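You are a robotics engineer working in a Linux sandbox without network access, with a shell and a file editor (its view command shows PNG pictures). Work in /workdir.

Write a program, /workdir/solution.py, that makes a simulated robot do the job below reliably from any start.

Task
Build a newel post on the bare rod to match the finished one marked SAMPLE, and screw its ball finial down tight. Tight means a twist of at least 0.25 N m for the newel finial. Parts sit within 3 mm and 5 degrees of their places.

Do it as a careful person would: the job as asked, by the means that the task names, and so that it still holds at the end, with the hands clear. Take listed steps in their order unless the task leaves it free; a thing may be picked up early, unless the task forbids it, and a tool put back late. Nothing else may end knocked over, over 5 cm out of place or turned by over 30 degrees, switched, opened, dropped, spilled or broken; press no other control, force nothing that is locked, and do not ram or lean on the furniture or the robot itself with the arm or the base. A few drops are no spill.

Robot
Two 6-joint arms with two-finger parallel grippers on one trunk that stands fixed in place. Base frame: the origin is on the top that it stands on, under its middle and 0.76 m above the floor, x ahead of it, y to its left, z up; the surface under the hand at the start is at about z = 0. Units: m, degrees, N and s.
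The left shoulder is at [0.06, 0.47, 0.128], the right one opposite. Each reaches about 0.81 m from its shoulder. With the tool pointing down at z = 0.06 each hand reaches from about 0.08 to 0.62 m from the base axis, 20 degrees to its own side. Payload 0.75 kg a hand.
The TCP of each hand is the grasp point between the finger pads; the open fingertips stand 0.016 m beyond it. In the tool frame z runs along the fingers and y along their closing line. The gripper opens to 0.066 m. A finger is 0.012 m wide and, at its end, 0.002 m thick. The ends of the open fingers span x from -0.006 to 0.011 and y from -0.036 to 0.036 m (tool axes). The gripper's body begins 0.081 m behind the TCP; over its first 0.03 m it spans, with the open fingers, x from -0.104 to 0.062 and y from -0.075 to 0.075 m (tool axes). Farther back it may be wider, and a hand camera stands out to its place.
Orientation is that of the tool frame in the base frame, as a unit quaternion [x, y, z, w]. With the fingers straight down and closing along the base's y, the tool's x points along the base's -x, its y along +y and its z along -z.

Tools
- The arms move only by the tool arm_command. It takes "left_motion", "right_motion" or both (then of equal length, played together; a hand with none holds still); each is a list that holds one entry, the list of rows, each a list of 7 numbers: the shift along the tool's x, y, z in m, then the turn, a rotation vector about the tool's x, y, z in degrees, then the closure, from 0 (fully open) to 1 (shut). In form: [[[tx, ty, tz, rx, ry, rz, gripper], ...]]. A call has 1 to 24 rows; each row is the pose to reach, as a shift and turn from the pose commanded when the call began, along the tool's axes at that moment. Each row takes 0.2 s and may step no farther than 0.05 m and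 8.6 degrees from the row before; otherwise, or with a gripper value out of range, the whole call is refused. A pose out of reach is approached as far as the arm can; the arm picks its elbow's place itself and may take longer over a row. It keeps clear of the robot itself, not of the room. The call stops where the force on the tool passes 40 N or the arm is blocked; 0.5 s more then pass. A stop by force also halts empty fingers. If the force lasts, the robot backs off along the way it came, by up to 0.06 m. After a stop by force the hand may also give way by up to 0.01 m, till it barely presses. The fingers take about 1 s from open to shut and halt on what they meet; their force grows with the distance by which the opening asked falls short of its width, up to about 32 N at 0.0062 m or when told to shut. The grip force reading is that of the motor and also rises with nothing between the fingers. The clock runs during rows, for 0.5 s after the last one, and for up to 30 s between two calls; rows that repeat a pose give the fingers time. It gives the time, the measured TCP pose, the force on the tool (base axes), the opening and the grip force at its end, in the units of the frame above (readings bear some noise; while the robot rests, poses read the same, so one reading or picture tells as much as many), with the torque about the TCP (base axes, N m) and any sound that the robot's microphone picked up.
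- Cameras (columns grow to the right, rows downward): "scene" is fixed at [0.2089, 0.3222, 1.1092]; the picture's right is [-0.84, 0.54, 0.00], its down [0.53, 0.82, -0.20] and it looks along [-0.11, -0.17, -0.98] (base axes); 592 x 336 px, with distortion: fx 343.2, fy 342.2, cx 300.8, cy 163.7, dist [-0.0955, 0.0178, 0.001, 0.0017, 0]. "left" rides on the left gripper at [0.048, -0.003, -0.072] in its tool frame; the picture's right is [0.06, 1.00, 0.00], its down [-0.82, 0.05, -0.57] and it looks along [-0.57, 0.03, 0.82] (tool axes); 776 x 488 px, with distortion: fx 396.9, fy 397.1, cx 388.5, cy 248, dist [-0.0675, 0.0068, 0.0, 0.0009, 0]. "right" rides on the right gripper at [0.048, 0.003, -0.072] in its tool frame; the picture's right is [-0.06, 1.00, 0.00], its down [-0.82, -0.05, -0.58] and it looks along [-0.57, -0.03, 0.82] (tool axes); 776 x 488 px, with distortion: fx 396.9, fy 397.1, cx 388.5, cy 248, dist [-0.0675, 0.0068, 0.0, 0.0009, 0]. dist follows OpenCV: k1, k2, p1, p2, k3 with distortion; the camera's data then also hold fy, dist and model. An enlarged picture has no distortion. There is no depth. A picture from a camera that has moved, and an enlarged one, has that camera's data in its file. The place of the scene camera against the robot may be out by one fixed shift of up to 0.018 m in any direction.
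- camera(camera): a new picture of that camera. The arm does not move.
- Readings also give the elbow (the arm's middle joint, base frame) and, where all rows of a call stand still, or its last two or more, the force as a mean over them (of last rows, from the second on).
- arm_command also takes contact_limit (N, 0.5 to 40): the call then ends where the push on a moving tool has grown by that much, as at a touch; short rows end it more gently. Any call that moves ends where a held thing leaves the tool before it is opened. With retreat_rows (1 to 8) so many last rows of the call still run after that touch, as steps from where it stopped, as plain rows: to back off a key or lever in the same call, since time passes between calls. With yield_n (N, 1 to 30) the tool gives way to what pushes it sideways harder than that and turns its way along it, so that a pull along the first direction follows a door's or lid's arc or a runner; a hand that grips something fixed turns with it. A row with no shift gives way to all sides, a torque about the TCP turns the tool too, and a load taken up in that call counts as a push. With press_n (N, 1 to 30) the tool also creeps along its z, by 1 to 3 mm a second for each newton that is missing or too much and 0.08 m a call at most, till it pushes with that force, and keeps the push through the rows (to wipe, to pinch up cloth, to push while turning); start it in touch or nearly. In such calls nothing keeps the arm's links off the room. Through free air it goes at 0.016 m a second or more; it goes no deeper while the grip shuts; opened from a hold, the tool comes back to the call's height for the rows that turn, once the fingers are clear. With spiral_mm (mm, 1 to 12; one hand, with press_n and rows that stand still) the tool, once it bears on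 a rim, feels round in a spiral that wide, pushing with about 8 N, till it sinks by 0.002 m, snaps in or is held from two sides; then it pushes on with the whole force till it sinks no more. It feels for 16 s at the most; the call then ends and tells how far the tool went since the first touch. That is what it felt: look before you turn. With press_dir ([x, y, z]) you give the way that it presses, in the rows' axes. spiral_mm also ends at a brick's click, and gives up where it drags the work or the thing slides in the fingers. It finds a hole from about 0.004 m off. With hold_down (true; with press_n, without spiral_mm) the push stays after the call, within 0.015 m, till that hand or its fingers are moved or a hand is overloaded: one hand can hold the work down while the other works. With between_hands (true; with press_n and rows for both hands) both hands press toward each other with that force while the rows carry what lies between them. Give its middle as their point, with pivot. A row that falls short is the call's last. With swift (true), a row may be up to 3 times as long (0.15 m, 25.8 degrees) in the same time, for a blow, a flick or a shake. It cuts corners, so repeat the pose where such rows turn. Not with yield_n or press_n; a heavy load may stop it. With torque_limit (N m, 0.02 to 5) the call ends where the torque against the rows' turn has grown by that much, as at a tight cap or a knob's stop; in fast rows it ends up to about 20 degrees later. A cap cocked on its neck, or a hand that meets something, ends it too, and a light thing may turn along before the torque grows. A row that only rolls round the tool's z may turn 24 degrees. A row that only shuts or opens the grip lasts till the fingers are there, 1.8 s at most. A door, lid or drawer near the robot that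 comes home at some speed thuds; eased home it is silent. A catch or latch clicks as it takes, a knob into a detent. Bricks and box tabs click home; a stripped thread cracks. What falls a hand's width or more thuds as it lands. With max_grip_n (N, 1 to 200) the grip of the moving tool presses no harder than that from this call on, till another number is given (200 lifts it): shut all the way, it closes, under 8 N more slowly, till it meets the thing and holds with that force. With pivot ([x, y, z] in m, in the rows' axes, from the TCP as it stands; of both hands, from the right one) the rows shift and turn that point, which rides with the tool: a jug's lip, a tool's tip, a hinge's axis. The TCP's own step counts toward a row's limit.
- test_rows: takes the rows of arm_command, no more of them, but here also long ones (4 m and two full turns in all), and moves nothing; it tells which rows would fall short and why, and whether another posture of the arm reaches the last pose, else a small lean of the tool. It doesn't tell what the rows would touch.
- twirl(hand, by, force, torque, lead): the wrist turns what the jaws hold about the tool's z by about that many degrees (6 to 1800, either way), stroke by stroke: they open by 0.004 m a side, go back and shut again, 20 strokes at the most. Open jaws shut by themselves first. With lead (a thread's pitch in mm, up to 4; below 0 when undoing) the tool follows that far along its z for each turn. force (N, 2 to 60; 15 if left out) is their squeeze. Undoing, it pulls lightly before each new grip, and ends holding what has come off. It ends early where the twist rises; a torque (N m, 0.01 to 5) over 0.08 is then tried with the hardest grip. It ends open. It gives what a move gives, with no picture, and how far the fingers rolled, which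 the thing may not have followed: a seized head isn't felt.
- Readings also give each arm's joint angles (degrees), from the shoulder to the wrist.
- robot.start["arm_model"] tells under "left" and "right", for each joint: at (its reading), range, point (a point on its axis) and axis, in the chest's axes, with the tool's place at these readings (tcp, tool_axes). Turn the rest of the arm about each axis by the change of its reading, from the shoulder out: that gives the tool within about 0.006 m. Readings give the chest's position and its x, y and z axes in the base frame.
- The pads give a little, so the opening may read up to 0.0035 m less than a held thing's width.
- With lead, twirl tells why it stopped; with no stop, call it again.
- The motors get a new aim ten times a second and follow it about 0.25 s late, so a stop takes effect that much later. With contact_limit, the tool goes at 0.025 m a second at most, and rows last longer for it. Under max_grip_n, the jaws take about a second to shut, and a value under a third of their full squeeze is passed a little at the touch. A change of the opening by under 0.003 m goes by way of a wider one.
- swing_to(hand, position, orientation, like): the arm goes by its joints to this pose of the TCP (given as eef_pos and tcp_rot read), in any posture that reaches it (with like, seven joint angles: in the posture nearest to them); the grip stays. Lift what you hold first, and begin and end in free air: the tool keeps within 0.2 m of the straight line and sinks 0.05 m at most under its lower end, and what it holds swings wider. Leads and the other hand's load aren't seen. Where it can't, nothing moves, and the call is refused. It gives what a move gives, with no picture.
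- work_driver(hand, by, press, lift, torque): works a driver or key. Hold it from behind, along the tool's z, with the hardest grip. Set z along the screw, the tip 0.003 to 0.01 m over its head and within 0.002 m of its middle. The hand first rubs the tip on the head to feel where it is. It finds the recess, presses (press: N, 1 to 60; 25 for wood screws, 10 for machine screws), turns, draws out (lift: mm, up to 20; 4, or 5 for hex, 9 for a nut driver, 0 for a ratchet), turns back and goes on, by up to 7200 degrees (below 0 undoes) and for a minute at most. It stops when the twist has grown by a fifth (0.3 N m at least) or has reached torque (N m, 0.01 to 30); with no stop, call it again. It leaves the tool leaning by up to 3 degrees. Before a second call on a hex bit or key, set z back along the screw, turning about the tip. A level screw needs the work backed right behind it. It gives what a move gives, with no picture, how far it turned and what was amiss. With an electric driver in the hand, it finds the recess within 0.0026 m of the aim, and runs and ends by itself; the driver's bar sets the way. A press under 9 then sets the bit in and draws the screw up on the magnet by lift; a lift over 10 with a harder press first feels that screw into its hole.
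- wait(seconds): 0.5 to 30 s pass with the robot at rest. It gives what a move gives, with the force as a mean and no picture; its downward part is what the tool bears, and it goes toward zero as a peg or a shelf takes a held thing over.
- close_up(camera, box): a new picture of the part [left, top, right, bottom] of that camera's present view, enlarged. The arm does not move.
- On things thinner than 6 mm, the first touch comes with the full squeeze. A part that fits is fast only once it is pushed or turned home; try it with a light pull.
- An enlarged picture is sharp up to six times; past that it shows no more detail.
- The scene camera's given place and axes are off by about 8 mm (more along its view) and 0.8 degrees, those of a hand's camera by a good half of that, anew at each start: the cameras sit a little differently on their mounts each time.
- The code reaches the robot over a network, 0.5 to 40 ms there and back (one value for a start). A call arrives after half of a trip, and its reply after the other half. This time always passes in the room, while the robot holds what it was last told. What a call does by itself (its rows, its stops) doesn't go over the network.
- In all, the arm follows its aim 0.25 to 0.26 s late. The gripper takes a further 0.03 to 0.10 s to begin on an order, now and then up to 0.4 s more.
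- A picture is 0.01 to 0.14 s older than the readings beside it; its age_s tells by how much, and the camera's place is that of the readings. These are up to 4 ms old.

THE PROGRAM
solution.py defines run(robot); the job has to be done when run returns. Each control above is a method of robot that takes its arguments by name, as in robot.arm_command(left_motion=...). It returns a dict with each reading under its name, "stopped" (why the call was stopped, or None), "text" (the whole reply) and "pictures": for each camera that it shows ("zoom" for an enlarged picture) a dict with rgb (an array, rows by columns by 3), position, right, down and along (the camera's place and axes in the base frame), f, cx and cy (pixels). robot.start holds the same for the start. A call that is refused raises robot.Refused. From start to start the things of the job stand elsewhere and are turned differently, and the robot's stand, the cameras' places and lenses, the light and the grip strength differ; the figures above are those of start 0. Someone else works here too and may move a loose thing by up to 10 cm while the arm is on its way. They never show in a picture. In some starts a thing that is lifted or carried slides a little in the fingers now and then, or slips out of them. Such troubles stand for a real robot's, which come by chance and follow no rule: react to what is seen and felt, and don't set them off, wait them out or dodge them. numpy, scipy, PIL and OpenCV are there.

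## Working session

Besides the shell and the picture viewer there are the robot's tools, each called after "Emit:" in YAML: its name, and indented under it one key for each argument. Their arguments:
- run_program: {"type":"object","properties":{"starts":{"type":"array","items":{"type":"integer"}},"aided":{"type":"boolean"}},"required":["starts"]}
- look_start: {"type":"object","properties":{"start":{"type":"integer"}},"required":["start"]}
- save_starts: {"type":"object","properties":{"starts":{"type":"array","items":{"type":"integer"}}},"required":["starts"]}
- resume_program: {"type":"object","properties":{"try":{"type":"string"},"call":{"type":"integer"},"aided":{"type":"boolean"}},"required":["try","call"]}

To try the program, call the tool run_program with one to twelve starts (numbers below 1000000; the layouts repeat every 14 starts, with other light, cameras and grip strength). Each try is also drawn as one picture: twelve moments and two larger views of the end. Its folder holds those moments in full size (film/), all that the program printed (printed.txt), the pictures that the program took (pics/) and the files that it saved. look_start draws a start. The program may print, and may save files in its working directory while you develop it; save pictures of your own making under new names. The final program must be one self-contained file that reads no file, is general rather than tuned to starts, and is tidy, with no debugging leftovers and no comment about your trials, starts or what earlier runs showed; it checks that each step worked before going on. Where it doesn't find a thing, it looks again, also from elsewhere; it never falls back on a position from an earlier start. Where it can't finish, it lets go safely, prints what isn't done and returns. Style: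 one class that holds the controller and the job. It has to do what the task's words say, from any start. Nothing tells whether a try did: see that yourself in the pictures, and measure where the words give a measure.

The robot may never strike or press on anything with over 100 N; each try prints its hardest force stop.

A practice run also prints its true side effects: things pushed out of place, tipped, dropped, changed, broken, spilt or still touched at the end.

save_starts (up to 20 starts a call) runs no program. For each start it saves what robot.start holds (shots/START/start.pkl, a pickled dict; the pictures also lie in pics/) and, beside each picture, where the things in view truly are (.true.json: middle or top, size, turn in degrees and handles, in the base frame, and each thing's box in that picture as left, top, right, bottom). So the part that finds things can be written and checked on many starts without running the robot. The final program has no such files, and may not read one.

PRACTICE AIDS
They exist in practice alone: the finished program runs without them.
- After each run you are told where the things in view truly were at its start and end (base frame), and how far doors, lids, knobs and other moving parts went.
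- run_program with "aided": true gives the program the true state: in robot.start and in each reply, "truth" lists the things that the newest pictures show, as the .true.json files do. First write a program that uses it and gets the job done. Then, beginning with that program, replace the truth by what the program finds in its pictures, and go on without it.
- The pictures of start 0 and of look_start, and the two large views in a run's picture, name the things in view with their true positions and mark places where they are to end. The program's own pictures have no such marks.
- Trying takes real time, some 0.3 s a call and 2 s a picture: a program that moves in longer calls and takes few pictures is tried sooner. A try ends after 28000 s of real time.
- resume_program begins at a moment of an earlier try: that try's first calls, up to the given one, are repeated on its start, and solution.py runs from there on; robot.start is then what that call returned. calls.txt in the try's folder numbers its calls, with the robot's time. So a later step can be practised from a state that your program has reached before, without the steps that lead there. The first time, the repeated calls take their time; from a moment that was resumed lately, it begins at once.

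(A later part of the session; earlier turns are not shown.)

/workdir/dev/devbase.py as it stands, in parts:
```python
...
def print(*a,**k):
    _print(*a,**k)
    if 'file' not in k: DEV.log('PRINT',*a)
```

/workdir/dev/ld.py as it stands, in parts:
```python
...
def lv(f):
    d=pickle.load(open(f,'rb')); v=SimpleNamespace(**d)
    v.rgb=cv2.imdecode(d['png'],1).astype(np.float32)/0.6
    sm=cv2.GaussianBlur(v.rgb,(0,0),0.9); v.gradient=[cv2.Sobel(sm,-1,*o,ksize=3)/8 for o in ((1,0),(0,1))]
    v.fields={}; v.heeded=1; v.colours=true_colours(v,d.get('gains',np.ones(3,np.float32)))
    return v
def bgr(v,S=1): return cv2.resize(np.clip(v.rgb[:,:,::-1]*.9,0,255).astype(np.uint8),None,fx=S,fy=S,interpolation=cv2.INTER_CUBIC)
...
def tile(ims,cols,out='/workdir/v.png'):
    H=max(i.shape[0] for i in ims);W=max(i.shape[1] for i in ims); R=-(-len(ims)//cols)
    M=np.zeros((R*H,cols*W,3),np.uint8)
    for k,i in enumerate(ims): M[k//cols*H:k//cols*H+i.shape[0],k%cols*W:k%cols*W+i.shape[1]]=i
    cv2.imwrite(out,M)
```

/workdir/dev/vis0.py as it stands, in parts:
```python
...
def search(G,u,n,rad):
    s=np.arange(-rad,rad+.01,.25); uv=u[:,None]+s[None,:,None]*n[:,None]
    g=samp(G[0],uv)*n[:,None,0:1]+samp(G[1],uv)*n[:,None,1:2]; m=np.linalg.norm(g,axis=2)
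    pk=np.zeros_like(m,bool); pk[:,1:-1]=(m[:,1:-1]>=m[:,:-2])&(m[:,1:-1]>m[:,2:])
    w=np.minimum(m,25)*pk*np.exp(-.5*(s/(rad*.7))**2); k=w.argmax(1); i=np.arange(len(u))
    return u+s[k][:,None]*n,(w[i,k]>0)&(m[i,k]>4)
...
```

Emit:
run_program:
  starts: [412,1130,1076,1081,1124,1060,1115,1117,1058,1105,1052,1005]
  aided: true

```text
start 412: the program ran to its end; ended at 728 s after 505 calls; force stops 0; side effects: none; picture: runs/046_start412/film.png
truly, at the start (base frame, m): newel foot plate middle [0.148, -0.023, 0.118], turned -98.0 degrees; newel foot cover middle [0.079, 0.126, 0.026], turned -91.0 degrees; newel tube middle [0.151, 0.285, 0.043], turned -91.0 degrees; newel collar middle [0.021, 0.287, 0.023], turned -91.0 degrees; newel urn middle [0.15, 0.2, 0.045], turned -91.0 degrees; newel bead middle [0.069, 0.221, 0.038], turned -91.0 degrees; newel neck ring middle [0.005, 0.167, 0.023], turned -91.0 degrees; newel finial middle [0.159, 0.115, 0.045], turned -91.0 degrees; gear wheel middle [0.512, -0.521, 0.04], turned -90.0 degrees; cement flake middle [0.394, -0.38, 0.002], turned 29.0 degrees; cement flake middle [0.458, -0.39, 0.002], turned 71.0 degrees; cement flake middle [0.448, -0.354, 0.002], turned 48.0 degrees; cement flake middle [0.482, -0.376, 0.002], turned -57.0 degrees; clamp nut middle [0.34, 0.317, 0.03], turned -6.0 degrees; gate clamp middle [0.374, 0.335, 0.026], turned -6.0 degrees; wire end middle [0.461, -0.314, 0.001], turned -47.0 degrees
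truly, at the end (base frame, m): 
truly, parts that move: pliers handle turns from 0 (shut) to 32 (open) degrees: 0 at the start, 0 to 0 on the way, 0 at the end
Setback: the urn isn't where it was.
Setback: the urn slipped out of the fingers.
The post is built, and its finial is screwed down with 0.39 N m.
real 1175

start 1130: the program ran to its end; ended at 712 s after 475 calls; force stops 0; side effects: none; picture: runs/046_start1130/film.png
truly, at the start (base frame, m): newel foot plate middle [0.145, -0.024, 0.118], turned -98.0 degrees; newel foot cover middle [0.093, 0.134, 0.026], turned -86.0 degrees; newel tube middle [0.153, 0.298, 0.043], turned -86.0 degrees; newel collar middle [0.024, 0.29, 0.023], turned -86.0 degrees; newel urn middle [0.159, 0.214, 0.045], turned -86.0 degrees; newel bead middle [0.076, 0.228, 0.038], turned -86.0 degrees; newel neck ring middle [0.016, 0.169, 0.023], turned -86.0 degrees; newel finial middle [0.174, 0.129, 0.045], turned -86.0 degrees; gear wheel middle [0.512, -0.521, 0.04], turned -90.0 degrees; cement flake middle [0.394, -0.38, 0.002], turned 29.0 degrees; cement flake middle [0.458, -0.39, 0.002], turned 71.0 degrees; cement flake middle [0.448, -0.354, 0.002], turned 48.0 degrees; cement flake middle [0.482, -0.376, 0.002], turned -57.0 degrees; wire end middle [0.461, -0.314, 0.001], turned -47.0 degrees; cement flake middle [0.426, -0.3, 0.002], turned 13.0 degrees; rusty plate middle [0.296, -0.332, 0.002], turned -90.0 degrees
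truly, at the end (base frame, m): 
The post is built, and its finial is screwed down with 0.59 N m.
real 1157

start 1076: the program ran to its end; ended at 696 s after 471 calls; force stops 0; side effects: none; picture: runs/046_start1076/film.png
truly, at the start (base frame, m): newel foot plate middle [0.136, -0.019, 0.118], turned -93.0 degrees; newel foot cover middle [0.087, 0.124, 0.026], turned -88.0 degrees; newel tube middle [0.152, 0.286, 0.043], turned -88.0 degrees; newel collar middle [0.022, 0.282, 0.023], turned -88.0 degrees; newel urn middle [0.155, 0.201, 0.045], turned -88.0 degrees; newel bead middle [0.072, 0.219, 0.038], turned -88.0 degrees; newel neck ring middle [0.011, 0.162, 0.023], turned -88.0 degrees; newel finial middle [0.167, 0.116, 0.045], turned -88.0 degrees; gear wheel middle [0.512, -0.521, 0.04], turned -90.0 degrees; cement flake middle [0.394, -0.38, 0.002], turned 29.0 degrees; cement flake middle [0.458, -0.39, 0.002], turned 71.0 degrees; cement flake middle [0.448, -0.354, 0.002], turned 48.0 degrees; cement flake middle [0.482, -0.376, 0.002], turned -57.0 degrees; wire end middle [0.461, -0.314, 0.001], turned -47.0 degrees; cement flake middle [0.426, -0.3, 0.002], turned 13.0 degrees; rusty plate middle [0.296, -0.332, 0.002], turned -90.0 degrees
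truly, at the end (base frame, m): newel foot plate middle [0.136, -0.019, 0.118], turned -93.0 degrees; newel foot cover middle [0.136, -0.019, 0.021], turned -53.0 degrees; newel tube middle [0.136, -0.019, 0.059], turned -98.0 degrees; newel collar middle [0.136, -0.019, 0.095], turned 111.0 degrees; newel urn middle [0.136, -0.019, 0.133], turned -116.0 degrees; newel bead middle [0.136, -0.019, 0.186], turned -84.0 degrees; newel neck ring middle [0.136, -0.019, 0.217], turned -90.0 degrees; newel finial middle [0.136, -0.019, 0.255], turned 165.0 degrees; ball finial middle [0.317, 0.55, 0.034], turned 151.0 degrees; gate clamp middle [0.374, 0.335, 0.026], turned -6.0 degrees; gear wheel middle [0.512, -0.521, 0.04], turned -90.0 degrees; end cap middle [0.444, 0.441, 0.009], turned 0.0 degrees; cement flake middle [0.394, -0.38, 0.002], turned 29.0 degrees; round blank middle [0.363, 0.614, 0.019], turned -92.0 degrees; ribbed ball middle [0.29, 0.641, 0.035], turned 110.0 degrees; finished sample post middle [0.129, -0.323, 0.143], turned -94.0 degrees
The post is built, and its finial is screwed down with 0.53 N m.
real 1127

start 1081: the program ran to its end; ended at 707 s after 470 calls; force stops 0; side effects: none; picture: runs/046_start1081/film.png
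truly, at the start (base frame, m): 
truly, at the end (base frame, m): 
The post is built, and its finial is screwed down with 0.52 N m.
real 1128

start 1124: the program ran to its end; ended at 695 s after 468 calls; force stops 0; side effects: none; picture: runs/046_start1124/film.png
truly, at the start (base frame, m): newel foot plate middle [0.132, -0.032, 0.118], turned -88.0 degrees; newel foot cover middle [0.095, 0.136, 0.026], turned -83.0 degrees; newel tube middle [0.143, 0.303, 0.043], turned -83.0 degrees; newel collar middle [0.014, 0.286, 0.023], turned -83.0 degrees; newel urn middle [0.154, 0.219, 0.045], turned -83.0 degrees; newel bead middle [0.07, 0.228, 0.038], turned -83.0 degrees; newel neck ring middle [0.015, 0.166, 0.023], turned -83.0 degrees; newel finial middle [0.175, 0.136, 0.045], turned -83.0 degrees; gear wheel middle [0.512, -0.521, 0.04], turned -90.0 degrees; cement flake middle [0.394, -0.38, 0.002], turned 29.0 degrees; cement flake middle [0.458, -0.39, 0.002], turned 71.0 degrees; cement flake middle [0.448, -0.354, 0.002], turned 48.0 degrees; cement flake middle [0.482, -0.376, 0.002], turned -57.0 degrees; stained base cover middle [0.394, 0.487, 0.014], turned -32.0 degrees; glass clip middle [0.381, 0.454, 0.01], turned -35.0 degrees; end cap middle [0.444, 0.441, 0.009], turned 0.0 degrees
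truly, at the end (base frame, m): 
The post is built, and its finial is screwed down with 0.40 N m.
real 1139

start 1060: the program ran to its end; ended at 734 s after 491 calls; force stops 0; side effects: newel finial is still touched; picture: runs/046_start1060/film.png
truly, at the start (base frame, m): newel foot plate middle [0.145, -0.024, 0.118], turned -98.0 degrees; newel foot cover middle [0.093, 0.134, 0.026], turned -86.0 degrees; newel tube middle [0.153, 0.298, 0.043], turned -86.0 degrees; newel collar middle [0.024, 0.29, 0.023], turned -86.0 degrees; newel urn middle [0.159, 0.214, 0.045], turned -86.0 degrees; newel bead middle [0.076, 0.228, 0.038], turned -86.0 degrees; newel neck ring middle [0.016, 0.169, 0.023], turned -86.0 degrees; newel finial middle [0.174, 0.129, 0.045], turned -86.0 degrees; gear wheel middle [0.512, -0.521, 0.04], turned -90.0 degrees; cement flake middle [0.394, -0.38, 0.002], turned 29.0 degrees; cement flake middle [0.458, -0.39, 0.002], turned 71.0 degrees; cement flake middle [0.448, -0.354, 0.002], turned 48.0 degrees; cement flake middle [0.482, -0.376, 0.002], turned -57.0 degrees; cement flake middle [0.487, -0.335, 0.002], turned 35.0 degrees; wire end middle [0.461, -0.314, 0.001], turned -47.0 degrees; cement flake middle [0.426, -0.3, 0.002], turned 13.0 degrees
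truly, at the end (base frame, m): 
truly, parts that move: pliers handle turns from 0 (shut) to 32 (open) degrees: 0 at the start, 0 to 0 on the way, 0 at the end
Setback: the urn slipped out of the fingers.
Setback: the finial slipped out of the fingers.
Setback: the hand met something on its way down to the finial.
Setback: the finial isn't where it was.
Setback: the left arm was stopped: stopped in row 4 (left hand): the force on the tool changed by as much as was asked; the commanded pose now lies on the row's line, as far along as the tool got.
Setback: the finial isn't where it was.
Giving up: the finial couldn't be put on the rod. Not done: finial.
real 1175

start 1115: the program ran to its end; ended at 684 s after 453 calls; force stops 0; side effects: none; picture: runs/046_start1115/film.png
truly, at the start (base frame, m): newel foot plate middle [0.158, -0.03, 0.118], turned -100.0 degrees; newel foot cover middle [0.1, 0.122, 0.026], turned -90.0 degrees; newel tube middle [0.169, 0.283, 0.043], turned -90.0 degrees; newel collar middle [0.039, 0.282, 0.023], turned -90.0 degrees; newel urn middle [0.17, 0.198, 0.045], turned -90.0 degrees; newel bead middle [0.088, 0.217, 0.038], turned -90.0 degrees; newel neck ring middle [0.025, 0.162, 0.023], turned -90.0 degrees; newel finial middle [0.18, 0.113, 0.045], turned -90.0 degrees; gear wheel middle [0.512, -0.521, 0.04], turned -90.0 degrees; cement flake middle [0.394, -0.38, 0.002], turned 29.0 degrees; cement flake middle [0.458, -0.39, 0.002], turned 71.0 degrees; cement flake middle [0.448, -0.354, 0.002], turned 48.0 degrees; cement flake middle [0.482, -0.376, 0.002], turned -57.0 degrees; wire end middle [0.461, -0.314, 0.001], turned -47.0 degrees; cement flake middle [0.426, -0.3, 0.002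], turned 13.0 degrees; rusty plate middle [0.296, -0.332, 0.002], turned -90.0 degrees
truly, at the end (base frame, m): newel foot plate middle [0.158, -0.031, 0.118], turned -100.0 degrees; newel foot cover middle [0.158, -0.031, 0.021], turned -47.0 degrees; newel tube middle [0.159, -0.031, 0.059], turned -100.0 degrees; newel collar middle [0.159, -0.031, 0.095], turned 116.0 degrees; newel urn middle [0.158, -0.031, 0.133], turned -120.0 degrees; newel bead middle [0.159, -0.031, 0.186], turned -91.0 degrees; newel neck ring middle [0.159, -0.031, 0.217], turned -96.0 degrees; newel finial middle [0.158, -0.031, 0.255], turned -172.0 degrees; stained base cover middle [0.394, 0.487, 0.014], turned -32.0 degrees; glass clip middle [0.381, 0.454, 0.01], turned -35.0 degrees; gear wheel middle [0.512, -0.521, 0.04], turned -90.0 degrees; pipe elbow middle [0.391, 0.58, 0.022], turned -106.0 degrees; ball middle [0.428, 0.556, 0.017], turned 0.0 degrees; gate clamp middle [0.374, 0.335, 0.026], turned -6.0 degrees; end cap middle [0.444, 0.441, 0.009], turned 0.0 degrees; cement flake middle [0.394, -0.38, 0.002], turned 29.0 degrees
truly, parts that move: pliers handle turns from 0 (shut) to 32 (open) degrees: 0 at the start, 0 to 0 on the way, 0 at the end
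The post is built, and its finial is screwed down with 0.62 N m.
real 1112

start 1117: the program ran to its end; ended at 813 s after 495 calls; force stops 0; side effects: none; picture: runs/046_start1117/film.png
truly, at the start (base frame, m): newel foot plate middle [0.143, -0.031, 0.118], turned -89.0 degrees; newel foot cover middle [0.094, 0.112, 0.026], turned -90.0 degrees; newel tube middle [0.165, 0.271, 0.043], turned -90.0 degrees; newel collar middle [0.035, 0.272, 0.023], turned -90.0 degrees; newel urn middle [0.165, 0.186, 0.045], turned -90.0 degrees; newel bead middle [0.083, 0.207, 0.038], turned -90.0 degrees; newel neck ring middle [0.019, 0.152, 0.023], turned -90.0 degrees; newel finial middle [0.174, 0.101, 0.045], turned -90.0 degrees; gear wheel middle [0.512, -0.521, 0.04], turned -90.0 degrees; cement flake middle [0.394, -0.38, 0.002], turned 29.0 degrees; cement flake middle [0.458, -0.39, 0.002], turned 71.0 degrees; cement flake middle [0.448, -0.354, 0.002], turned 48.0 degrees; clamp nut middle [0.34, 0.317, 0.03], turned -6.0 degrees; cement flake middle [0.482, -0.376, 0.002], turned -57.0 degrees; gate clamp middle [0.374, 0.335, 0.026], turned -6.0 degrees; clamp nut middle [0.383, 0.306, 0.016], turned 176.0 degrees
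truly, at the end (base frame, m): newel foot plate middle [0.143, -0.033, 0.118], turned -89.0 degrees; newel foot cover middle [0.144, -0.033, 0.021], turned 123.0 degrees; newel tube middle [0.143, -0.034, 0.06], turned -105.0 degrees; newel collar middle [0.143, -0.033, 0.095], turned 110.0 degrees; newel urn middle [0.143, -0.034, 0.133], turned -125.0 degrees; newel bead middle [0.143, -0.034, 0.186], turned -96.0 degrees; newel neck ring middle [0.143, -0.033, 0.217], turned -97.0 degrees; newel finial middle [0.19, -0.441, 0.022], turned -149.0 degrees; ball finial middle [0.317, 0.55, 0.034], turned 151.0 degrees; ball finial middle [0.229, 0.521, 0.031], turned 37.0 degrees; glass clip middle [0.381, 0.454, 0.01], turned -35.0 degrees; gate clamp middle [0.374, 0.335, 0.026], turned -6.0 degrees; pipe elbow middle [0.391, 0.58, 0.022], turned -106.0 degrees; ball middle [0.428, 0.556, 0.017], turned 0.0 degrees; end cap middle [0.444, 0.441, 0.009], turned 0.0 degrees; gear wheel middle [0.512, -0.521, 0.04], turned -90.0 degrees
Setback: the finial slipped out of the fingers.
The finial isn't to be seen on the bench.
The finial isn't to be seen on the bench.
The finial isn't to be seen on the bench.
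The finial isn't to be seen on the bench.
Giving up: the finial couldn't be put on the rod. Not done: finial.
real 1171

start 1058: the program ran to its end; ended at 681 s after 458 calls; force stops 0; side effects: none; picture: runs/046_start1058/film.png
truly, at the start (base frame, m): newel foot plate middle [0.133, -0.03, 0.118], turned -94.0 degrees; newel foot cover middle [0.077, 0.119, 0.026], turned -89.0 degrees; newel tube middle [0.144, 0.28, 0.043], turned -89.0 degrees; newel collar middle [0.014, 0.277, 0.023], turned -89.0 degrees; newel urn middle [0.146, 0.195, 0.045], turned -89.0 degrees; newel bead middle [0.063, 0.213, 0.038], turned -89.0 degrees; newel neck ring middle [0.001, 0.157, 0.023], turned -89.0 degrees; newel finial middle [0.157, 0.11, 0.045], turned -89.0 degrees; gear wheel middle [0.512, -0.521, 0.04], turned -90.0 degrees; cement flake middle [0.394, -0.38, 0.002], turned 29.0 degrees; cement flake middle [0.458, -0.39, 0.002], turned 71.0 degrees; cement flake middle [0.448, -0.354, 0.002], turned 48.0 degrees; cement flake middle [0.482, -0.376, 0.002], turned -57.0 degrees; gate clamp middle [0.374, 0.335, 0.026], turned -6.0 degrees; clamp nut middle [0.34, 0.317, 0.03], turned -6.0 degrees; glass clip middle [0.381, 0.454, 0.01], turned -35.0 degrees
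truly, at the end (base frame, m): 
The post is built, and its finial is screwed down with 0.48 N m.
real 1085

start 1105: the program ran to its end; ended at 698 s after 475 calls; force stops 0; side effects: none; picture: runs/046_start1105/film.png
truly, at the start (base frame, m): newel foot plate middle [0.147, -0.018, 0.118], turned -86.0 degrees; newel foot cover middle [0.078, 0.131, 0.026], turned -89.0 degrees; newel tube middle [0.145, 0.292, 0.043], turned -89.0 degrees; newel collar middle [0.015, 0.29, 0.023], turned -89.0 degrees; newel urn middle [0.147, 0.207, 0.045], turned -89.0 degrees; newel bead middle [0.065, 0.225, 0.038], turned -89.0 degrees; newel neck ring middle [0.003, 0.169, 0.023], turned -89.0 degrees; newel finial middle [0.159, 0.122, 0.045], turned -89.0 degrees; gear wheel middle [0.512, -0.521, 0.04], turned -90.0 degrees; cement flake middle [0.394, -0.38, 0.002], turned 29.0 degrees; cement flake middle [0.458, -0.39, 0.002], turned 71.0 degrees; cement flake middle [0.448, -0.354, 0.002], turned 48.0 degrees; cement flake middle [0.482, -0.376, 0.002], turned -57.0 degrees; gate clamp middle [0.374, 0.335, 0.026], turned -6.0 degrees; clamp nut middle [0.34, 0.317, 0.03], turned -6.0 degrees; ball finial middle [0.229, 0.521, 0.031], turned 37.0 degrees
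truly, at the end (base frame, m): 
The post is built, and its finial is screwed down with 0.44 N m.
real 1126

start 1052: the program ran to its end; ended at 793 s after 530 calls; force stops 0; side effects: none; picture: runs/046_start1052/film.png
truly, at the start (base frame, m): newel foot plate middle [0.133, -0.022, 0.118], turned -90.0 degrees; newel foot cover middle [0.081, 0.135, 0.026], turned -88.0 degrees; newel tube middle [0.147, 0.296, 0.043], turned -88.0 degrees; newel collar middle [0.017, 0.293, 0.023], turned -88.0 degrees; newel urn middle [0.149, 0.211, 0.045], turned -88.0 degrees; newel bead middle [0.067, 0.229, 0.038], turned -88.0 degrees; newel neck ring middle [0.005, 0.173, 0.023], turned -88.0 degrees; newel finial middle [0.161, 0.127, 0.045], turned -88.0 degrees; gear wheel middle [0.512, -0.521, 0.04], turned -90.0 degrees; cement flake middle [0.394, -0.38, 0.002], turned 29.0 degrees; cement flake middle [0.458, -0.39, 0.002], turned 71.0 degrees; cement flake middle [0.448, -0.354, 0.002], turned 48.0 degrees; cement flake middle [0.482, -0.376, 0.002], turned -57.0 degrees; cement flake middle [0.487, -0.335, 0.002], turned 35.0 degrees; wire end middle [0.461, -0.314, 0.001], turned -47.0 degrees; cement flake middle [0.426, -0.3, 0.002], turned 13.0 degrees
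truly, at the end (base frame, m): 
The post is built, and its finial is screwed down with 0.39 N m.
real 1232

start 1005: the program ran to its end; ended at 704 s after 475 calls; force stops 0; side effects: none; picture: runs/046_start1005/film.png
truly, at the start (base frame, m): 
truly, at the end (base frame, m): newel foot plate middle [0.142, -0.031, 0.118], turned -89.0 degrees; newel foot cover middle [0.143, -0.032, 0.021], turned 144.0 degrees; newel tube middle [0.143, -0.032, 0.059], turned -106.0 degrees; newel collar middle [0.143, -0.032, 0.095], turned 109.0 degrees; newel urn middle [0.143, -0.032, 0.133], turned -125.0 degrees; newel bead middle [0.143, -0.031, 0.186], turned -96.0 degrees; newel neck ring middle [0.143, -0.031, 0.217], turned -96.0 degrees; newel finial middle [0.142, -0.031, 0.255], turned -147.0 degrees; ball finial middle [0.229, 0.521, 0.031], turned 37.0 degrees; gear wheel middle [0.512, -0.521, 0.04], turned -90.0 degrees; gate clamp middle [0.374, 0.335, 0.026], turned -6.0 degrees; clamp nut middle [0.34, 0.317, 0.03], turned -6.0 degrees; cement flake middle [0.394, -0.38, 0.002], turned 29.0 degrees; cement flake middle [0.458, -0.39, 0.002], turned 71.0 degrees; stone chip middle [0.304, 0.342, 0.004], turned -27.0 degrees; ball middle [0.196, 0.568, 0.022], turned 16.0 degrees
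The post is built, and its finial is screwed down with 0.49 N m.
real 1131
```

```bash
cd /workdir; awk '/===== finial/{p=1} p' runs/046_start1060/dev.log | cut -c1-210 | grep -v "fit_post\|fit_tip\|watch_post\|sight_tip" | head -90
```

```text
327 ===== finial real 714
328 survey>survey>travel l t 481.5 p [191.4 161.2 301.6] az -106 lean 40.3 F [8.3, -7.8, 7.0] Mz -0.19 w 65.7 0.0  
329 LOOSE {'finial': ([177, 133, 15], 4)}
329 PLAN finial rod az -135 grip -110 44 room 36.5
335 pick>approach>travel l t 490.3 p [179.4 138.9 219.3] az -110 lean 44.4 F [7.3, -8.8, 3.0] Mz -0.24 w 65.7 0.1  
336 pick>approach l t 491.4 p [180.5 138.5 153.6] az -110 lean 44.1 F [1.2, 0.4, 5.9] Mz -0.19 w 65.7 0.0  
337 fit_standing [176.1 132.1  15.3] 0.83 col 1.0
338 pick>approach l t 494.6 p [178.3 135.8 100.6] az -110 lean 44.2 F [1.8, 0.4, 5.4] Mz -0.23 w 65.7 0.0 {'contact_limit': 20} 
339 fit_standing [176.7 131.8  16.2] 0.89 col 1.0
340 pick>approach l t 496.6 p [178.9 137.7  76.9] az -110 lean 44.3 F [1.2, -0.3, 5.2] Mz -0.26 w 65.7 0.1 {'contact_limit': 20} 
341 fit_standing [176.7 131.8  15.4] 0.91 col 1.0
342 pick>approach l t 498.8 p [178.5 138.8  56.4] az -110 lean 44.4 F [1.1, -0.9, 5.6] Mz -0.22 w 65.7 0.1 {'contact_limit': 20} 
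343 fit_standing [176.2 131.5  15.3] 0.93 col 1.0
344 pick>approach>settle l t 500.0 p [179.5 137.9  55.9] az -110 lean 44.0 F [-4.7, 8.2, 2.8] Mz -0.24 w 65.7 0.1  
345 pick>set_jaws l t 501.8 p [179.9 136.8  56.2] az -110 lean 43.9 F [-6.9, 7.3, 1.4] Mz 0.21 w 45.1 32.6 {'max_grip_n': 200} 
347 pick>rise l t 504.6 p [180.4 139.3 196.9] az -110 lean 43.7 F [-0.3, -2.7, -6.7] Mz 0.17 w 0.3 25.6  heard: thud
347 PRINT Setback: the finial slipped out of the fingers.
348 MOVED finial [0.074, 0.204, 0.041] -> [0.061, 0.212, 0.037] tilt 76 yaw -112.0
348 free_hand>set_jaws l t 506.8 p [180.9 139.3 198.3] az -110 lean 43.8 F [-0.7, -2.6, -6.2] Mz 0.24 w 66.0 0.1 {'max_grip_n': 200} 
349 free_hand>rise l t 508.1 p [183.4 141.8 270.3] az -109 lean 43.8 F [-0.3, -2.0, -7.0] Mz 0.19 w 66.0 0.0  
350 survey>survey>travel l t 509.5 p [196.5 167.1 299.8] az -105 lean 39.9 F [0.8, -2.6, -6.7] Mz 0.14 w 66.0 0.0  
352 survey>survey>travel l t 512.9 p [211.4 146.1 294. ] az -150 lean 39.8 F [-9.6, 7.3, -6.9] Mz 0.19 w 66.0 0.0  
353 LOOSE {'finial': ([74, 208, 15], 13)}
353 PLAN finial rod az -135 grip -135 44 room 21.6
359 pick>approach>travel l t 522.2 p [ 80.2 212.5 218. ] az -135 lean 44.0 F [5.8, -7.9, 2.4] Mz -0.18 w 66.0 0.1  
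360 pick>approach l t 523.4 p [ 79.2 213.1 152.7] az -135 lean 43.8 F [0.6, 1.0, 6.2] Mz -0.18 w 66.0 0.1  
361 fit_standing [ 68.6 211.5   2.8] 0.71 col 1.0
362 pick>approach l t 526.7 p [ 76.5 217.3  99.4] az -135 lean 44.1 F [0.8, 0.4, 6.2] Mz -0.16 w 66.0 0.1 {'contact_limit': 20} 
363 fit_standing [ 68.5 211.2   4.3] 0.69 col 1.0
364 pick>approach l t 528.8 p [ 73.3 216.5  76.3] az -135 lean 44.5 F [2.2, 0.6, 7.3] Mz -0.25 w 66.0 0.1 {'contact_limit': 20} 
365 fit_standing [ 68.6 211.1   4.3] 0.81 col 1.0
366 pick>approach l t 531.5 p [ 74.  214.9  58.7] az -134 lean 45.1 F [-3.2, 0.1, 14.4] Mz 0.14 w 65.8 0.0 {'contact_limit': 20} 
367 fit_standing [ 69.  209.6   3.9] 0.95 col 1.0
368 MOVED finial [0.061, 0.211, 0.037] -> [0.059, 0.209, 0.037] tilt 75 yaw -106.0
368 pick>approach l t 533.4 p [ 74.8 206.9  57.9] az -133 lean 46.5 F [0.6, -0.2, 31.9] Mz -0.21 w 62.6 0.0 {'contact_limit': 20} 
368 PRINT Setback: the hand met something on its way down to the finial.
369 free_hand>set_jaws l t 535.0 p [ 74.4 206.1  58.4] az -132 lean 46.6 F [-2.2, 1.0, 1.2] Mz 0.16 w 66.1 0.0 {'max_grip_n': 200} left hand out of reach, approached as far as the arm can: row 1 (row 1: the arm
370 MOVED finial [0.059, 0.209, 0.037] -> [0.069, 0.222, 0.037] tilt 76 yaw -117.0
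370 free_hand>rise l t 537.8 p [ 73.3 223.1 254.1] az -132 lean 46.1 F [1.8, -2.5, -6.3] Mz 0.17 w 66.1 0.0  
371 survey>survey>travel l t 539.6 p [ 98.8 229.4 296.9] az -121 lean 40.1 F [1.1, -2.7, -5.7] Mz 0.17 w 66.1 0.1  
373 survey>survey>travel l t 542.9 p [107.1 201.5 287.7] az -167 lean 39.1 F [-5.1, 8.2, -7.8] Mz 0.19 w 66.1 0.0  
375 survey>survey>travel l t 546.4 p [143.8 289.8 300.5] az -108 lean 40.7 F [6.9, -1.7, 7.5] Mz -0.18 w 66.1 0.0  
376 LOOSE {'finial': ([80, 224, 15], 11)}
376 PLAN finial rod az -135 grip -155 44 room 36.5
382 pick>approach>travel l t 557.0 p [ 93.6 222.4 218.9] az -156 lean 43.5 F [-1.7, -1.0, 4.0] Mz 0.19 w 63.0 0.0  
383 pick>approach l t 558.1 p [ 91.6 222.2 151.6] az -155 lean 43.9 F [1.6, 0.6, 5.4] Mz -0.18 w 63.0 0.0  
384 fit_standing [ 78.1 221.3   4.1] 0.76 col 1.0
385 pick>approach l t 561.2 p [ 88.6 219.   98.4] az -155 lean 44.4 F [0.6, -0.6, 5.8] Mz -0.21 w 63.0 0.1 {'contact_limit': 20} 
386 fit_standing [ 78.2 221.1   4.7] 0.74 col 1.0
387 pick>approach l t 563.2 p [ 89.1 218.3  75.1] az -155 lean 44.1 F [1.1, -0.6, 6.0] Mz -0.21 w 63.0 0.1 {'contact_limit': 20} 
388 fit_standing [ 77.9 221.    4.1] 0.74 col 1.0
389 MOVED finial [0.069, 0.222, 0.037] -> [0.062, 0.212, 0.037] tilt 76 yaw -112.0
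389 pick>approach l t 565.4 p [ 89.1 217.7  55.3] az -155 lean 44.3 F [1.7, -1.2, 6.3] Mz -0.22 w 63.0 0.0 {'contact_limit': 20} 
390 fit_standing [ 77.6 218.1  17.1] 0.38 col 1.0
390 PRINT Setback: the finial isn't where it was.
391 free_hand>set_jaws l t 567.2 p [ 88.7 218.   54.3] az -155 lean 44.3 F [0.2, -1.2, 3.6] Mz -0.04 w 66.0 0.0 {'max_grip_n': 200} 
392 free_hand>rise l t 570.0 p [ 83.7 231.4 273.7] az -154 lean 43.1 F [0.3, -2.1, -7.5] Mz 0.17 w 66.0 0.2  
393 survey>survey>travel l t 572.1 p [101.4 251.1 299.4] az -120 lean 40.6 F [5.8, -5.0, 6.8] Mz -0.22 w 66.0 0.0  
394 LOOSE {'finial': ([72, 211, 15], 9)}
394 PLAN finial rod az -135 grip -155 44 room 36.5
400 pick>approach>travel l t 583.2 p [ 80.8 209.5 220.4] az -156 lean 43.7 F [-1.9, -0.9, 3.7] Mz 0.2 w 62.8 0.1  
401 pick>approach l t 584.4 p [ 81.8 208.2 149.1] az -155 lean 44.1 F [0.8, -0.4, 4.8] Mz -0.21 w 62.8 0.0  
402 fit_standing [ 70.4 210.    3.7] 0.83 col 1.0
403 pick>approach l t 587.4 p [ 81.8 209.  101.3] az -155 lean 44.5 F [1.2, -0.8, 5.9] Mz -0.2 w 62.8 0.1 {'contact_limit': 20} 
404 fit_standing [ 70.1 210.1   4.5] 0.78 col 1.0
405 pick>approach l t 589.5 p [ 81.3 207.4  75.2] az -155 lean 44.4 F [-0.7, 0.9, 5.3] Mz -0.08 w 62.8 0.2 {'contact_limit': 20} 
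406 fit_standing [ 69.8 210.    3.8] 0.82 col 1.0
407 pick>approach l t 591.8 p [ 79.7 208.4  54.4] az -155 lean 44.6 F [-2.5, 1.8, 4.7] Mz 0.07 w 62.8 0.0 {'contact_limit': 20} 
408 fit_standing [ 70.3 210.8   3.3] 0.76 col 1.0
409 MOVED finial [0.062, 0.212, 0.037] -> [0.059, 0.209, 0.037] tilt 75 yaw -106.0
409 pick>approach l t 593.7 p [ 78.7 207.1  50.8] az -154 lean 45.0 F [0.5, 3.0, -1.4] Mz -0.03 w 62.8 0.0 {'contact_limit': 20} stopped in row 4 (left hand): the force on the tool changed by as much as was ask
409 PRINT Setback: the left arm was stopped: stopped in row 4 (left hand): the force on the tool changed by as much as was asked; the commanded pose now lies on the row's line, as far along as the tool got.
410 free_hand>set_jaws l t 595.1 p [ 78.3 208.4  50.1] az -155 lean 44.7 F [-3.0, 3.7, -2.6] Mz 0.1 w 66.1 0.1 {'max_grip_n': 200} 
411 free_hand>rise l t 597.8 p [ 73.8 212.6 289.2] az -155 lean 42.3 F [0.1, -2.1, -6.6] Mz 0.19 w 66.1 0.0  
412 survey>survey>travel l t 599.8 p [ 93.6 231.6 301. ] az -122 lean 39.6 F [5.9, -6.3, 7.4] Mz -0.21 w 66.1 0.0  
413 LOOSE {'finial': ([70, 211, 3], 9)}
413 PLAN finial rod az -135 grip -175 44 room 24.8
419 pick>approach>travel l t 610.4 p [ 77.9 214.2 204.9] az -175 lean 44.0 F [-1.0, -2.1, 3.3] Mz 0.25 w 62.9 0.0  
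420 pick>approach l t 611.6 p [ 77.7 212.8 142.1] az -175 lean 44.2 F [0.7, -0.5, 4.5] Mz -0.16 w 62.9 0.1  
421 fit_standing [ 69.3 209.3   3.6] 0.77 col 1.0
422 pick>approach l t 614.7 p [ 77.2 211.4  88.6] az -175 lean 43.8 F [1.2, -1.2, 5.6] Mz -0.2 w 62.9 0.1 {'contact_limit': 20} 
423 fit_standing [ 69.3 209.    3.8] 0.68 col 1.0
424 pick>approach l t 616.9 p [ 76.2 209.3  64.1] az -175 lean 43.9 F [2.8, -1.3, 5.4] Mz -0.18 w 62.9 0.1 {'contact_limit': 20} 
425 fit_standing [ 69.1 208.7   3.4] 0.79 col 1.0
426 pick>approach l t 619.0 p [ 75.9 210.4  44.2] az -175 lean 44.2 F [0.1, -0.7, 5.8] Mz -0.13 w 62.9 0.1 {'contact_limit': 20} 
427 fit_standing [ 68.9 209.    3.3] 0.85 col 1.0
428 pick>approach>settle l t 620.3 p [ 76.1 210.4  43.3] az -175 lean 44.2 F [0.0, -0.1, 4.8] Mz -0.07 w 62.9 0.1  
429 pick>set_jaws l t 622.0 p [ 76.8 210.5  42.4] az -175 lean 44.2 F [-0.7, -0.1, 3.6] Mz 0.09 w 46.0 33.0 {'max_grip_n': 200} 
431 pick>rise l t 624.6 p [ 76.7 207.8 183.3] az -175 lean 44.3 F [0.5, -0.3, -9.3] Mz 0.12 w 46.0 32.9  
432 bring_over_rod>travel l t 628.0 p [151.4 -20.2 312.5] az -135 lean 43.9 F [-6.6, 14.6, -9.9] Mz 0.11 w 46.0 33.0  
```

```bash
cd /workdir && awk '/===== finial/{p=1} p' runs/046_start1117/dev.log | cut -c1-210 | grep -v "fit_post\|fit_tip\|watch_post\|sight_tip" | head -45
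```

```text
308 ===== finial real 668
309 survey>survey>travel l t 447.5 p [199.6 124.  292.1] az -106 lean 40.5 F [6.9, -9.4, 6.7] Mz -0.24 w 65.6 0.1  
310 LOOSE {'finial': ([184, 107, 15], 11)}
310 PLAN finial rod az -134 grip -110 44 room 36.5
316 pick>approach>travel l t 456.5 p [187.1 113.8 217.9] az -110 lean 44.4 F [7.8, -9.1, 3.3] Mz -0.22 w 65.6 0.1  
317 pick>approach l t 457.6 p [189.  116.1 154.5] az -110 lean 43.8 F [0.9, -1.0, 5.0] Mz -0.27 w 65.6 0.0  
318 fit_standing [184.8 107.1  15.7] 0.85 col 1.0
319 pick>approach l t 460.8 p [189.9 115.4 101.1] az -110 lean 43.6 F [2.8, -0.2, 6.1] Mz -0.25 w 65.6 0.1 {'contact_limit': 20} 
320 fit_standing [185.  107.1  16.1] 0.81 col 1.0
321 pick>approach l t 462.8 p [187.9 115.7  75.2] az -110 lean 44.1 F [3.4, -0.9, 4.7] Mz -0.24 w 65.6 0.2 {'contact_limit': 20} 
322 fit_standing [184.7 107.   15.3] 0.87 col 1.0
323 pick>approach l t 464.7 p [188.3 113.9  54.6] az -110 lean 43.9 F [2.6, -1.0, 5.7] Mz -0.27 w 65.6 0.0 {'contact_limit': 20} 
324 fit_standing [185.  106.9  15.4] 0.87 col 1.0
325 pick>approach>settle l t 466.0 p [188.5 113.1  57.5] az -110 lean 44.1 F [-1.6, 1.1, -8.3] Mz 0.04 w 65.6 0.1  
326 pick>approach>settle l t 466.7 p [187.9 114.1  54.8] az -110 lean 43.7 F [-0.1, -3.1, 4.7] Mz 0.23 w 65.6 0.0  
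327 pick>set_jaws l t 468.4 p [187.4 114.8  53.7] az -110 lean 43.9 F [2.0, -2.4, 5.7] Mz 0.01 w 45.9 32.9 {'max_grip_n': 200} 
329 pick>rise l t 471.0 p [187.8 114.4 182.4] az -110 lean 44.4 F [2.1, -2.2, 5.1] Mz -0.27 w 0.1 21.2  stopped in row 8 (left hand): the held thing left the tool; the commanded pose is now the measured one
329 PRINT Setback: the finial slipped out of the fingers.
330 free_hand>set_jaws l t 473.1 p [187.6 114.4 180.6] az -110 lean 44.4 F [-2.0, 2.2, 1.3] Mz 0.09 w 65.9 0.0 {'max_grip_n': 200} 
331 free_hand>rise l t 474.7 p [188.4 114.4 266. ] az -109 lean 44.8 F [-0.6, -0.4, -7.6] Mz 0.19 w 65.9 0.1  
332 survey>survey>travel l t 476.0 p [204.2 129.8 289.3] az -105 lean 40.1 F [-1.3, -2.3, -7.3] Mz 0.16 w 65.9 0.1  
334 survey>survey>travel l t 479.4 p [213.5 112.7 284.9] az -150 lean 40.4 F [-9.9, 8.8, -7.5] Mz 0.21 w 65.9 0.1  
335 LOOSE {'finial': ([46, 144, 15], 21)}
335 PLAN finial rod az -134 grip -125 44 room 36.5
341 pick>approach>travel l t 488.0 p [ 46.7 152.3 220.6] az -125 lean 45.0 F [5.3, -9.0, 3.5] Mz -0.19 w 65.9 0.1  
342 pick>approach l t 489.2 p [ 52.9 149.9 154.4] az -125 lean 43.5 F [0.8, -0.9, 6.4] Mz -0.24 w 65.9 0.0  
343 fit_standing [ 42.2 147.9   3.6] 0.85 col 1.0
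344 pick>approach l t 492.4 p [ 45.6 154.5  99.1] az -125 lean 43.9 F [3.1, -0.2, 5.5] Mz -0.24 w 65.9 0.0 {'contact_limit': 20} 
345 fit_standing [ 41.6 148.    3.5] 0.87 col 1.0
346 pick>approach l t 494.3 p [ 45.5 155.3  74.8] az -125 lean 44.0 F [0.0, -2.2, 6.2] Mz -0.29 w 65.9 0.0 {'contact_limit': 20} 
347 fit_standing [ 41.6 148.2   3.2] 0.85 col 1.0
348 pick>approach l t 496.4 p [ 47.1 156.4  55.9] az -125 lean 44.0 F [1.3, -1.5, 6.2] Mz -0.25 w 65.9 0.2 {'contact_limit': 20} 
349 fit_standing [ 41.6 148.2   2.9] 0.96 col 1.0
350 MOVED finial [0.024, 0.144, 0.037] -> [0.023, 0.14, 0.037] tilt 76 yaw -91.0
350 pick>approach l t 498.1 p [ 44.5 154.3  45.2] az -125 lean 44.3 F [3.0, 0.1, 7.0] Mz -0.18 w 65.8 0.4 {'contact_limit': 20} 
351 fit_standing [ 40.9 145.6   2. ] 0.96 col 1.0
352 pick>approach>settle l t 499.3 p [ 45.  151.3  43.3] az -125 lean 44.3 F [-1.1, 11.9, 4.0] Mz -0.29 w 65.8 0.1  
353 MOVED finial [0.024, 0.139, 0.037] -> [0.024, 0.135, 0.038] tilt 76 yaw -74.0
353 pick>set_jaws l t 501.0 p [ 45.7 149.3  43.7] az -125 lean 44.7 F [-1.8, 3.5, 1.1] Mz 0.0 w 46.1 33.1 {'max_grip_n': 200} 
355 pick>rise l t 503.3 p [ 45.6 151.7 183.8] az -125 lean 44.6 F [-1.6, -1.6, -10.0] Mz 0.21 w 46.1 32.3  
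356 bring_over_rod>travel l t 507.1 p [165.2 -26.4 310.3] az -134 lean 44.0 F [-9.9, 15.4, -10.9] Mz 0.13 w 46.1 32.6  
358 bring_over_rod l t 508.5 p [161.2 -25.7 296.9] az -134 lean 44.4 F [11.4, -18.0, 5.6] Mz -0.17 w 46.1 33.1  
359 fit_crown [-0.1 -0.1  0.2] 0.85
360 fit_from_side [-3.  -2.1 -0.9] [-0.1  0.1  0. ] 0.41 col 1.0
360 WATCH True corr [-0.1 -0.1 -0. ] tip [2.5 2.6 0.9] [-0.1  0.1 -0. ] foot-tip [ 0.2 -2.1 18.6] tilt 0.5 true (array([-3., -2., 15.]), 76)
```

```bash
cd /workdir && cat runs/0[2-4]*/printed.txt | grep -o "the [a-z ]* slipped" | sort | uniq -c; ls -d runs/0[2-4]*_start* | wc -l; python3 - <<'E'
import glob,re
for f in sorted(glob.glob('/workdir/runs/0[2-4]*/dev.log')):
    L=open(f).read().split('\n')
    for i,l in enumerate(L):
        m=re.search(r'the ([a-z ]*) slipped out',l)
        if m:
            prev=[x for x in L[max(0,i-4):i] if ' t ' in x and ' p [' in x]
            if not prev: continue
            p=prev[-1]; z=re.search(r'p \[(.*?)\]',p).group(1).split()
            mv=[x for x in L[i-3:i+14] if 'MOVED '+m.group(1) in x]
            print(f.split('/')[3],m.group(1),p.split()[1][-12:],'z',z[2],'thud' if 'thud' in p else '', mv[-1].split('->')[1] if mv else '')
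E
```

```text
      4 the bead slipped
      2 the collar slipped
      5 the finial slipped
      3 the foot cover slipped
      3 the neck ring slipped
     10 the tube slipped
     14 the urn slipped
142
024_start3 foot cover pick>rise z 169.6  
024_start3 tube pick>rise z 189.3  
027_start4 tube pick>rise z 192.2  
027_start8 collar r_rod>travel z 232.9 thud  [-0.075, 0.197, 0.008] tilt 0 yaw -75.0
028_start11 neck ring pick>rise z 195.4 thud 
028_start14 neck ring pick>rise z 158.8  
028_start18 urn pick>rise z 175.4  
028_start18 bead pick>rise z 150.4  
028_start21 finial pick>rise z 199.7 thud 
028_start8 collar pick>rise z 151.9  
028_start8 urn pick>rise z 195.7  
030_start101 foot cover pick>rise z 188.6  
030_start101 foot cover pick>rise z 189.6 thud 
030_start105 finial pick>rise z 196.8  
031_start202 urn pick>rise z 155.5  
031_start202 urn pick>rise z 165.8  
031_start202 urn pick>rise z 195.  
031_start206 urn pick>rise z 198.  
031_start206 bead pick>rise z 185.5  
031_start207 tube pick>rise z 183.7  
031_start207 urn pick>rise z 176.5  
032_start210 tube pick>rise z 149.1  
032_start217 urn pick>rise z 169.5  
034_start218 bead pick>rise z 196.8  
035_start223 tube pick>rise z 145.2  
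035_start223 tube pick>rise z 158.  
036_start241 tube pick>rise z 177.  
046_start1060 urn pick>rise z 158.3  
046_start1060 finial pick>rise z 196.9 thud  [0.061, 0.212, 0.037] tilt 76 yaw -112.0
046_start1117 finial pick>rise z 182.4  
046_start412 urn pick>rise z 167.7  
```

```bash
cd /workdir && python3 - <<'E'
exec(open('/workdir/dev/ld.py').read())
ims=[]
for d,ns in (('046_start1060',(351,353,361,365)),('046_start1117',(333,343))):
    for n in ns:
        f=glob.glob(f'/workdir/runs/{d}/view_{n}_*.pkl')
        if f: ims.append(bgr(lv(f[0])))
tile(ims,2)
E
awk '/===== finial/{p=1} p' runs/046_start1060/dev.log | cut -c1-190 | tail -n 22; awk '/===== finial/{p=1} p' runs/046_start1117/dev.log | cut -c1-190 | grep -A28 "^360 WATCH"
```

```text
473 PLAN finial rod az 134 grip 100 35 room 13.8
474 watch_post>travel l t 704.3 p [302.2 135.4 226.6] az 44 lean -33.3 F [2.0, -0.3, 5.3] Mz -0.16 w 66.0 0.0  
475 fit_post [144.4 -25.4  -0.3] tip [146.2 -24.4 236.6] yaw 82.2 0.84 rod 0.54 plate 0.94
476 fit_tip [ 0.9 -1.1  0.1] 0.78
477 sight_tip>travel r t 707.5 p [165.  -46.5 278.4] az 134 lean 34.4 F [-3.9, -11.7, -5.4] Mz 0.21 w 65.8 0.0  
478 fit_post [148.4 -24.   -0.2] tip [148.1 -24.1 236.8] yaw 82.4 0.86 rod 0.77 plate 0.87
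479 pick>approach>travel r t 711.3 p [ 67.6 -71.6 212.3] az 100 lean 33.9 F [1.0, -0.2, 5.3] Mz 0.05 w 62.9 0.0  
480 pick>approach r t 712.3 p [ 66.1 -71.1 153.8] az 100 lean 34.6 F [-0.9, 0.8, 5.8] Mz 0.1 w 62.9 0.0  
481 fit_standing [ 54.1 -50.4  -6.6] 0.62 col 1.0
482 pick>approach r t 715.5 p [ 63.5 -61.1 100.2] az 99 lean 34.4 F [0.7, 1.0, 6.9] Mz 0.12 w 62.9 0.1 {'contact_limit': 20} 
483 fit_standing [ 52.8 -49.2  13.9] 0.49 col 1.0
484 pick>approach r t 717.8 p [ 59.2 -56.9  75.6] az 99 lean 34.8 F [0.4, 1.8, 7.1] Mz 0.12 w 62.9 0.1 {'contact_limit': 20} 
485 fit_standing [ 56.  -48.4  11.2] 0.34 col 1.0
485 PRINT Setback: the finial isn't where it was.
486 free_hand>set_jaws r t 719.9 p [ 59.  -56.9  75.4] az 99 lean 34.8 F [-0.2, 0.1, -0.2] Mz -0.06 w 66.2 0.1 {'max_grip_n': 200} 
487 free_hand>rise r t 722.5 p [ 51.  -55.7 267.4] az 100 lean 34.8 F [1.2, 1.6, -7.8] Mz -0.03 w 66.2 0.2  
487 PRINT Giving up: the finial couldn't be put on the rod. Not done: finial.
488 park>travel l t 726.8 p [362.3 469.9 361.1] az 179 lean 0.0 F [1.0, -0.2, -6.1] Mz -0.02 w 66.0 0.1  
489 park>travel r t 732.2 p [ 364.3 -346.2  344.3] az 165 lean -5.1 F [-10.9, -2.2, -10.8] Mz 0.0 w 66.2 0.0  
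490 park>travel r t 734.2 p [ 355.5 -467.9  368.1] az -178 lean -1.5 F [-10.0, 1.1, -12.7] Mz 0.0 w 66.2 0.0  
491 TRUTH ('foot cover', [0.145, -0.024, 0.021], 0, 142.0) ('tube', [0.145, -0.025, 0.06], 0, -92.0) ('collar', [0.145, -0.025, 0.095], 0, 119.0) ('urn', [0.145, -0.025, 0.133], 0, -79.0) ('
491 PRINT real 1175
360 WATCH True corr [-0.1 -0.1 -0. ] tip [2.5 2.6 0.9] [-0.1  0.1 -0. ] foot-tip [ 0.2 -2.1 18.6] tilt 0.5 true (array([-3., -2., 15.]), 76)
361 thread l t 510.3 p [161.  -23.8 286.8] az -134 lean 44.4 F [9.8, -17.3, 5.4] Mz -0.22 w 46.1 32.6  
362 fit_crown [-0.1 -0.1  0.1] 0.93
363 fit_tip [-0.2  0.1  0. ] 0.65
363 fit_from_side [ 5.4  1.5 -0.4] [ 4.1 -4.4  0. ] 0.31 col 1.0
363 WATCH False corr [0. 0. 0.] tip [0. 0. 0.] [0. 0. 0.] foot-tip [ 0.2 -0.3  8.5] tilt 0.2 true (array([-4.,  0.,  5.]), 76)
364 thread>settle l t 511.9 p [161.4 -23.2 281.8] az -134 lean 44.3 F [9.7, -17.8, 5.7] Mz -0.21 w 46.1 32.3  
365 thread>settle l t 512.6 p [160.9 -23.4 284. ] az -135 lean 44.6 F [1.2, -4.4, -3.6] Mz -0.16 w 46.1 33.3  
366 thread l t 514.5 p [161.8 -23.4 270.5] az -134 lean 44.5 F [8.0, -15.5, 5.3] Mz -0.2 w 46.1 32.2  
367 fit_crown [-0.1 -0.1  0.1] 0.93
368 fit_from_side [3.3 2.3 0.4] [ 3.8 -4.6 -0. ] 0.39 col 1.0
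368 WATCH True corr [2.6 2.6 0.2] tip [-0.2 -0.2 -0.2] [ 4.2 -4.2  0.1] foot-tip [ 4.   2.7 -7.4] tilt 6.0 true (array([ -3.,   0., -11.]), 76)
369 free_hand>set_jaws l t 516.7 p [161.1 -23.1 271.3] az -135 lean 44.7 F [3.9, -8.6, 0.4] Mz 0.21 w 62.9 0.0 {'max_grip_n': 200} 
370 MOVED finial [0.204, -0.424, 0.026] -> [0.19, -0.441, 0.022] tilt 76 yaw -148.0
370 free_hand l t 518.8 p [189.7   8.4 316.3] az -134 lean 44.8 F [-0.7, 0.2, -7.5] Mz 0.23 w 62.9 0.0  
371 free_hand>rise l t 520.0 p [189.6   9.1 319.6] az -134 lean 44.8 F [0.7, -1.4, -3.6] Mz -0.13 w 66.2 0.0  
372 is_fitted>watch_post>travel r t 521.2 p [ 305.8 -193.6  219.4] az -44 lean -34.0 F [-9.9, -7.3, -5.9] Mz 0.15 w 66.1 0.1  
373 fit_post [152.6 -26.6  -0.1] tip [155.3 -29.9 236.9] yaw 0.3 0.87 rod 0.59 plate 0.97
374 fit_tip [-1.3 -0.5  1.6] 0.55
374 fit_from_side [-5.8 -6.  -8.7] [-0.6  0.  -0. ] 0.21 col 1.0
374 HEIGHT finial None
375 is_fitted>watch_post>travel r t 525.0 p [ 363.5 -113.9  218. ] az -20 lean -33.7 F [-18.1, -14.3, -8.5] Mz -0.1 w 66.1 0.0  
376 fit_post [152.  -27.6   0.8] tip [151.3 -29.2 237.8] yaw 0.2 0.95 rod 0.83 plate 0.99
377 fit_tip [-0.3  0.7  0.7] 0.67
377 fit_from_side [2.5 6.2 2.7] [-0.3 -0.1  0. ] 0.25 col 1.0
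377 HEIGHT finial None
378 is_fitted>watch_post>travel r t 529.9 p [ 256.5 -227.5  218. ] az -59 lean -34.1 F [9.9, 5.5, 4.5] Mz 0.12 w 66.1 0.1  
379 fit_post [155.  -27.3   1.2] tip [156.3 -32.  238.1] yaw 0.0 0.86 rod 0.65 plate 0.93
380 fit_tip [-0.8 -0.   0.8] 0.77
```

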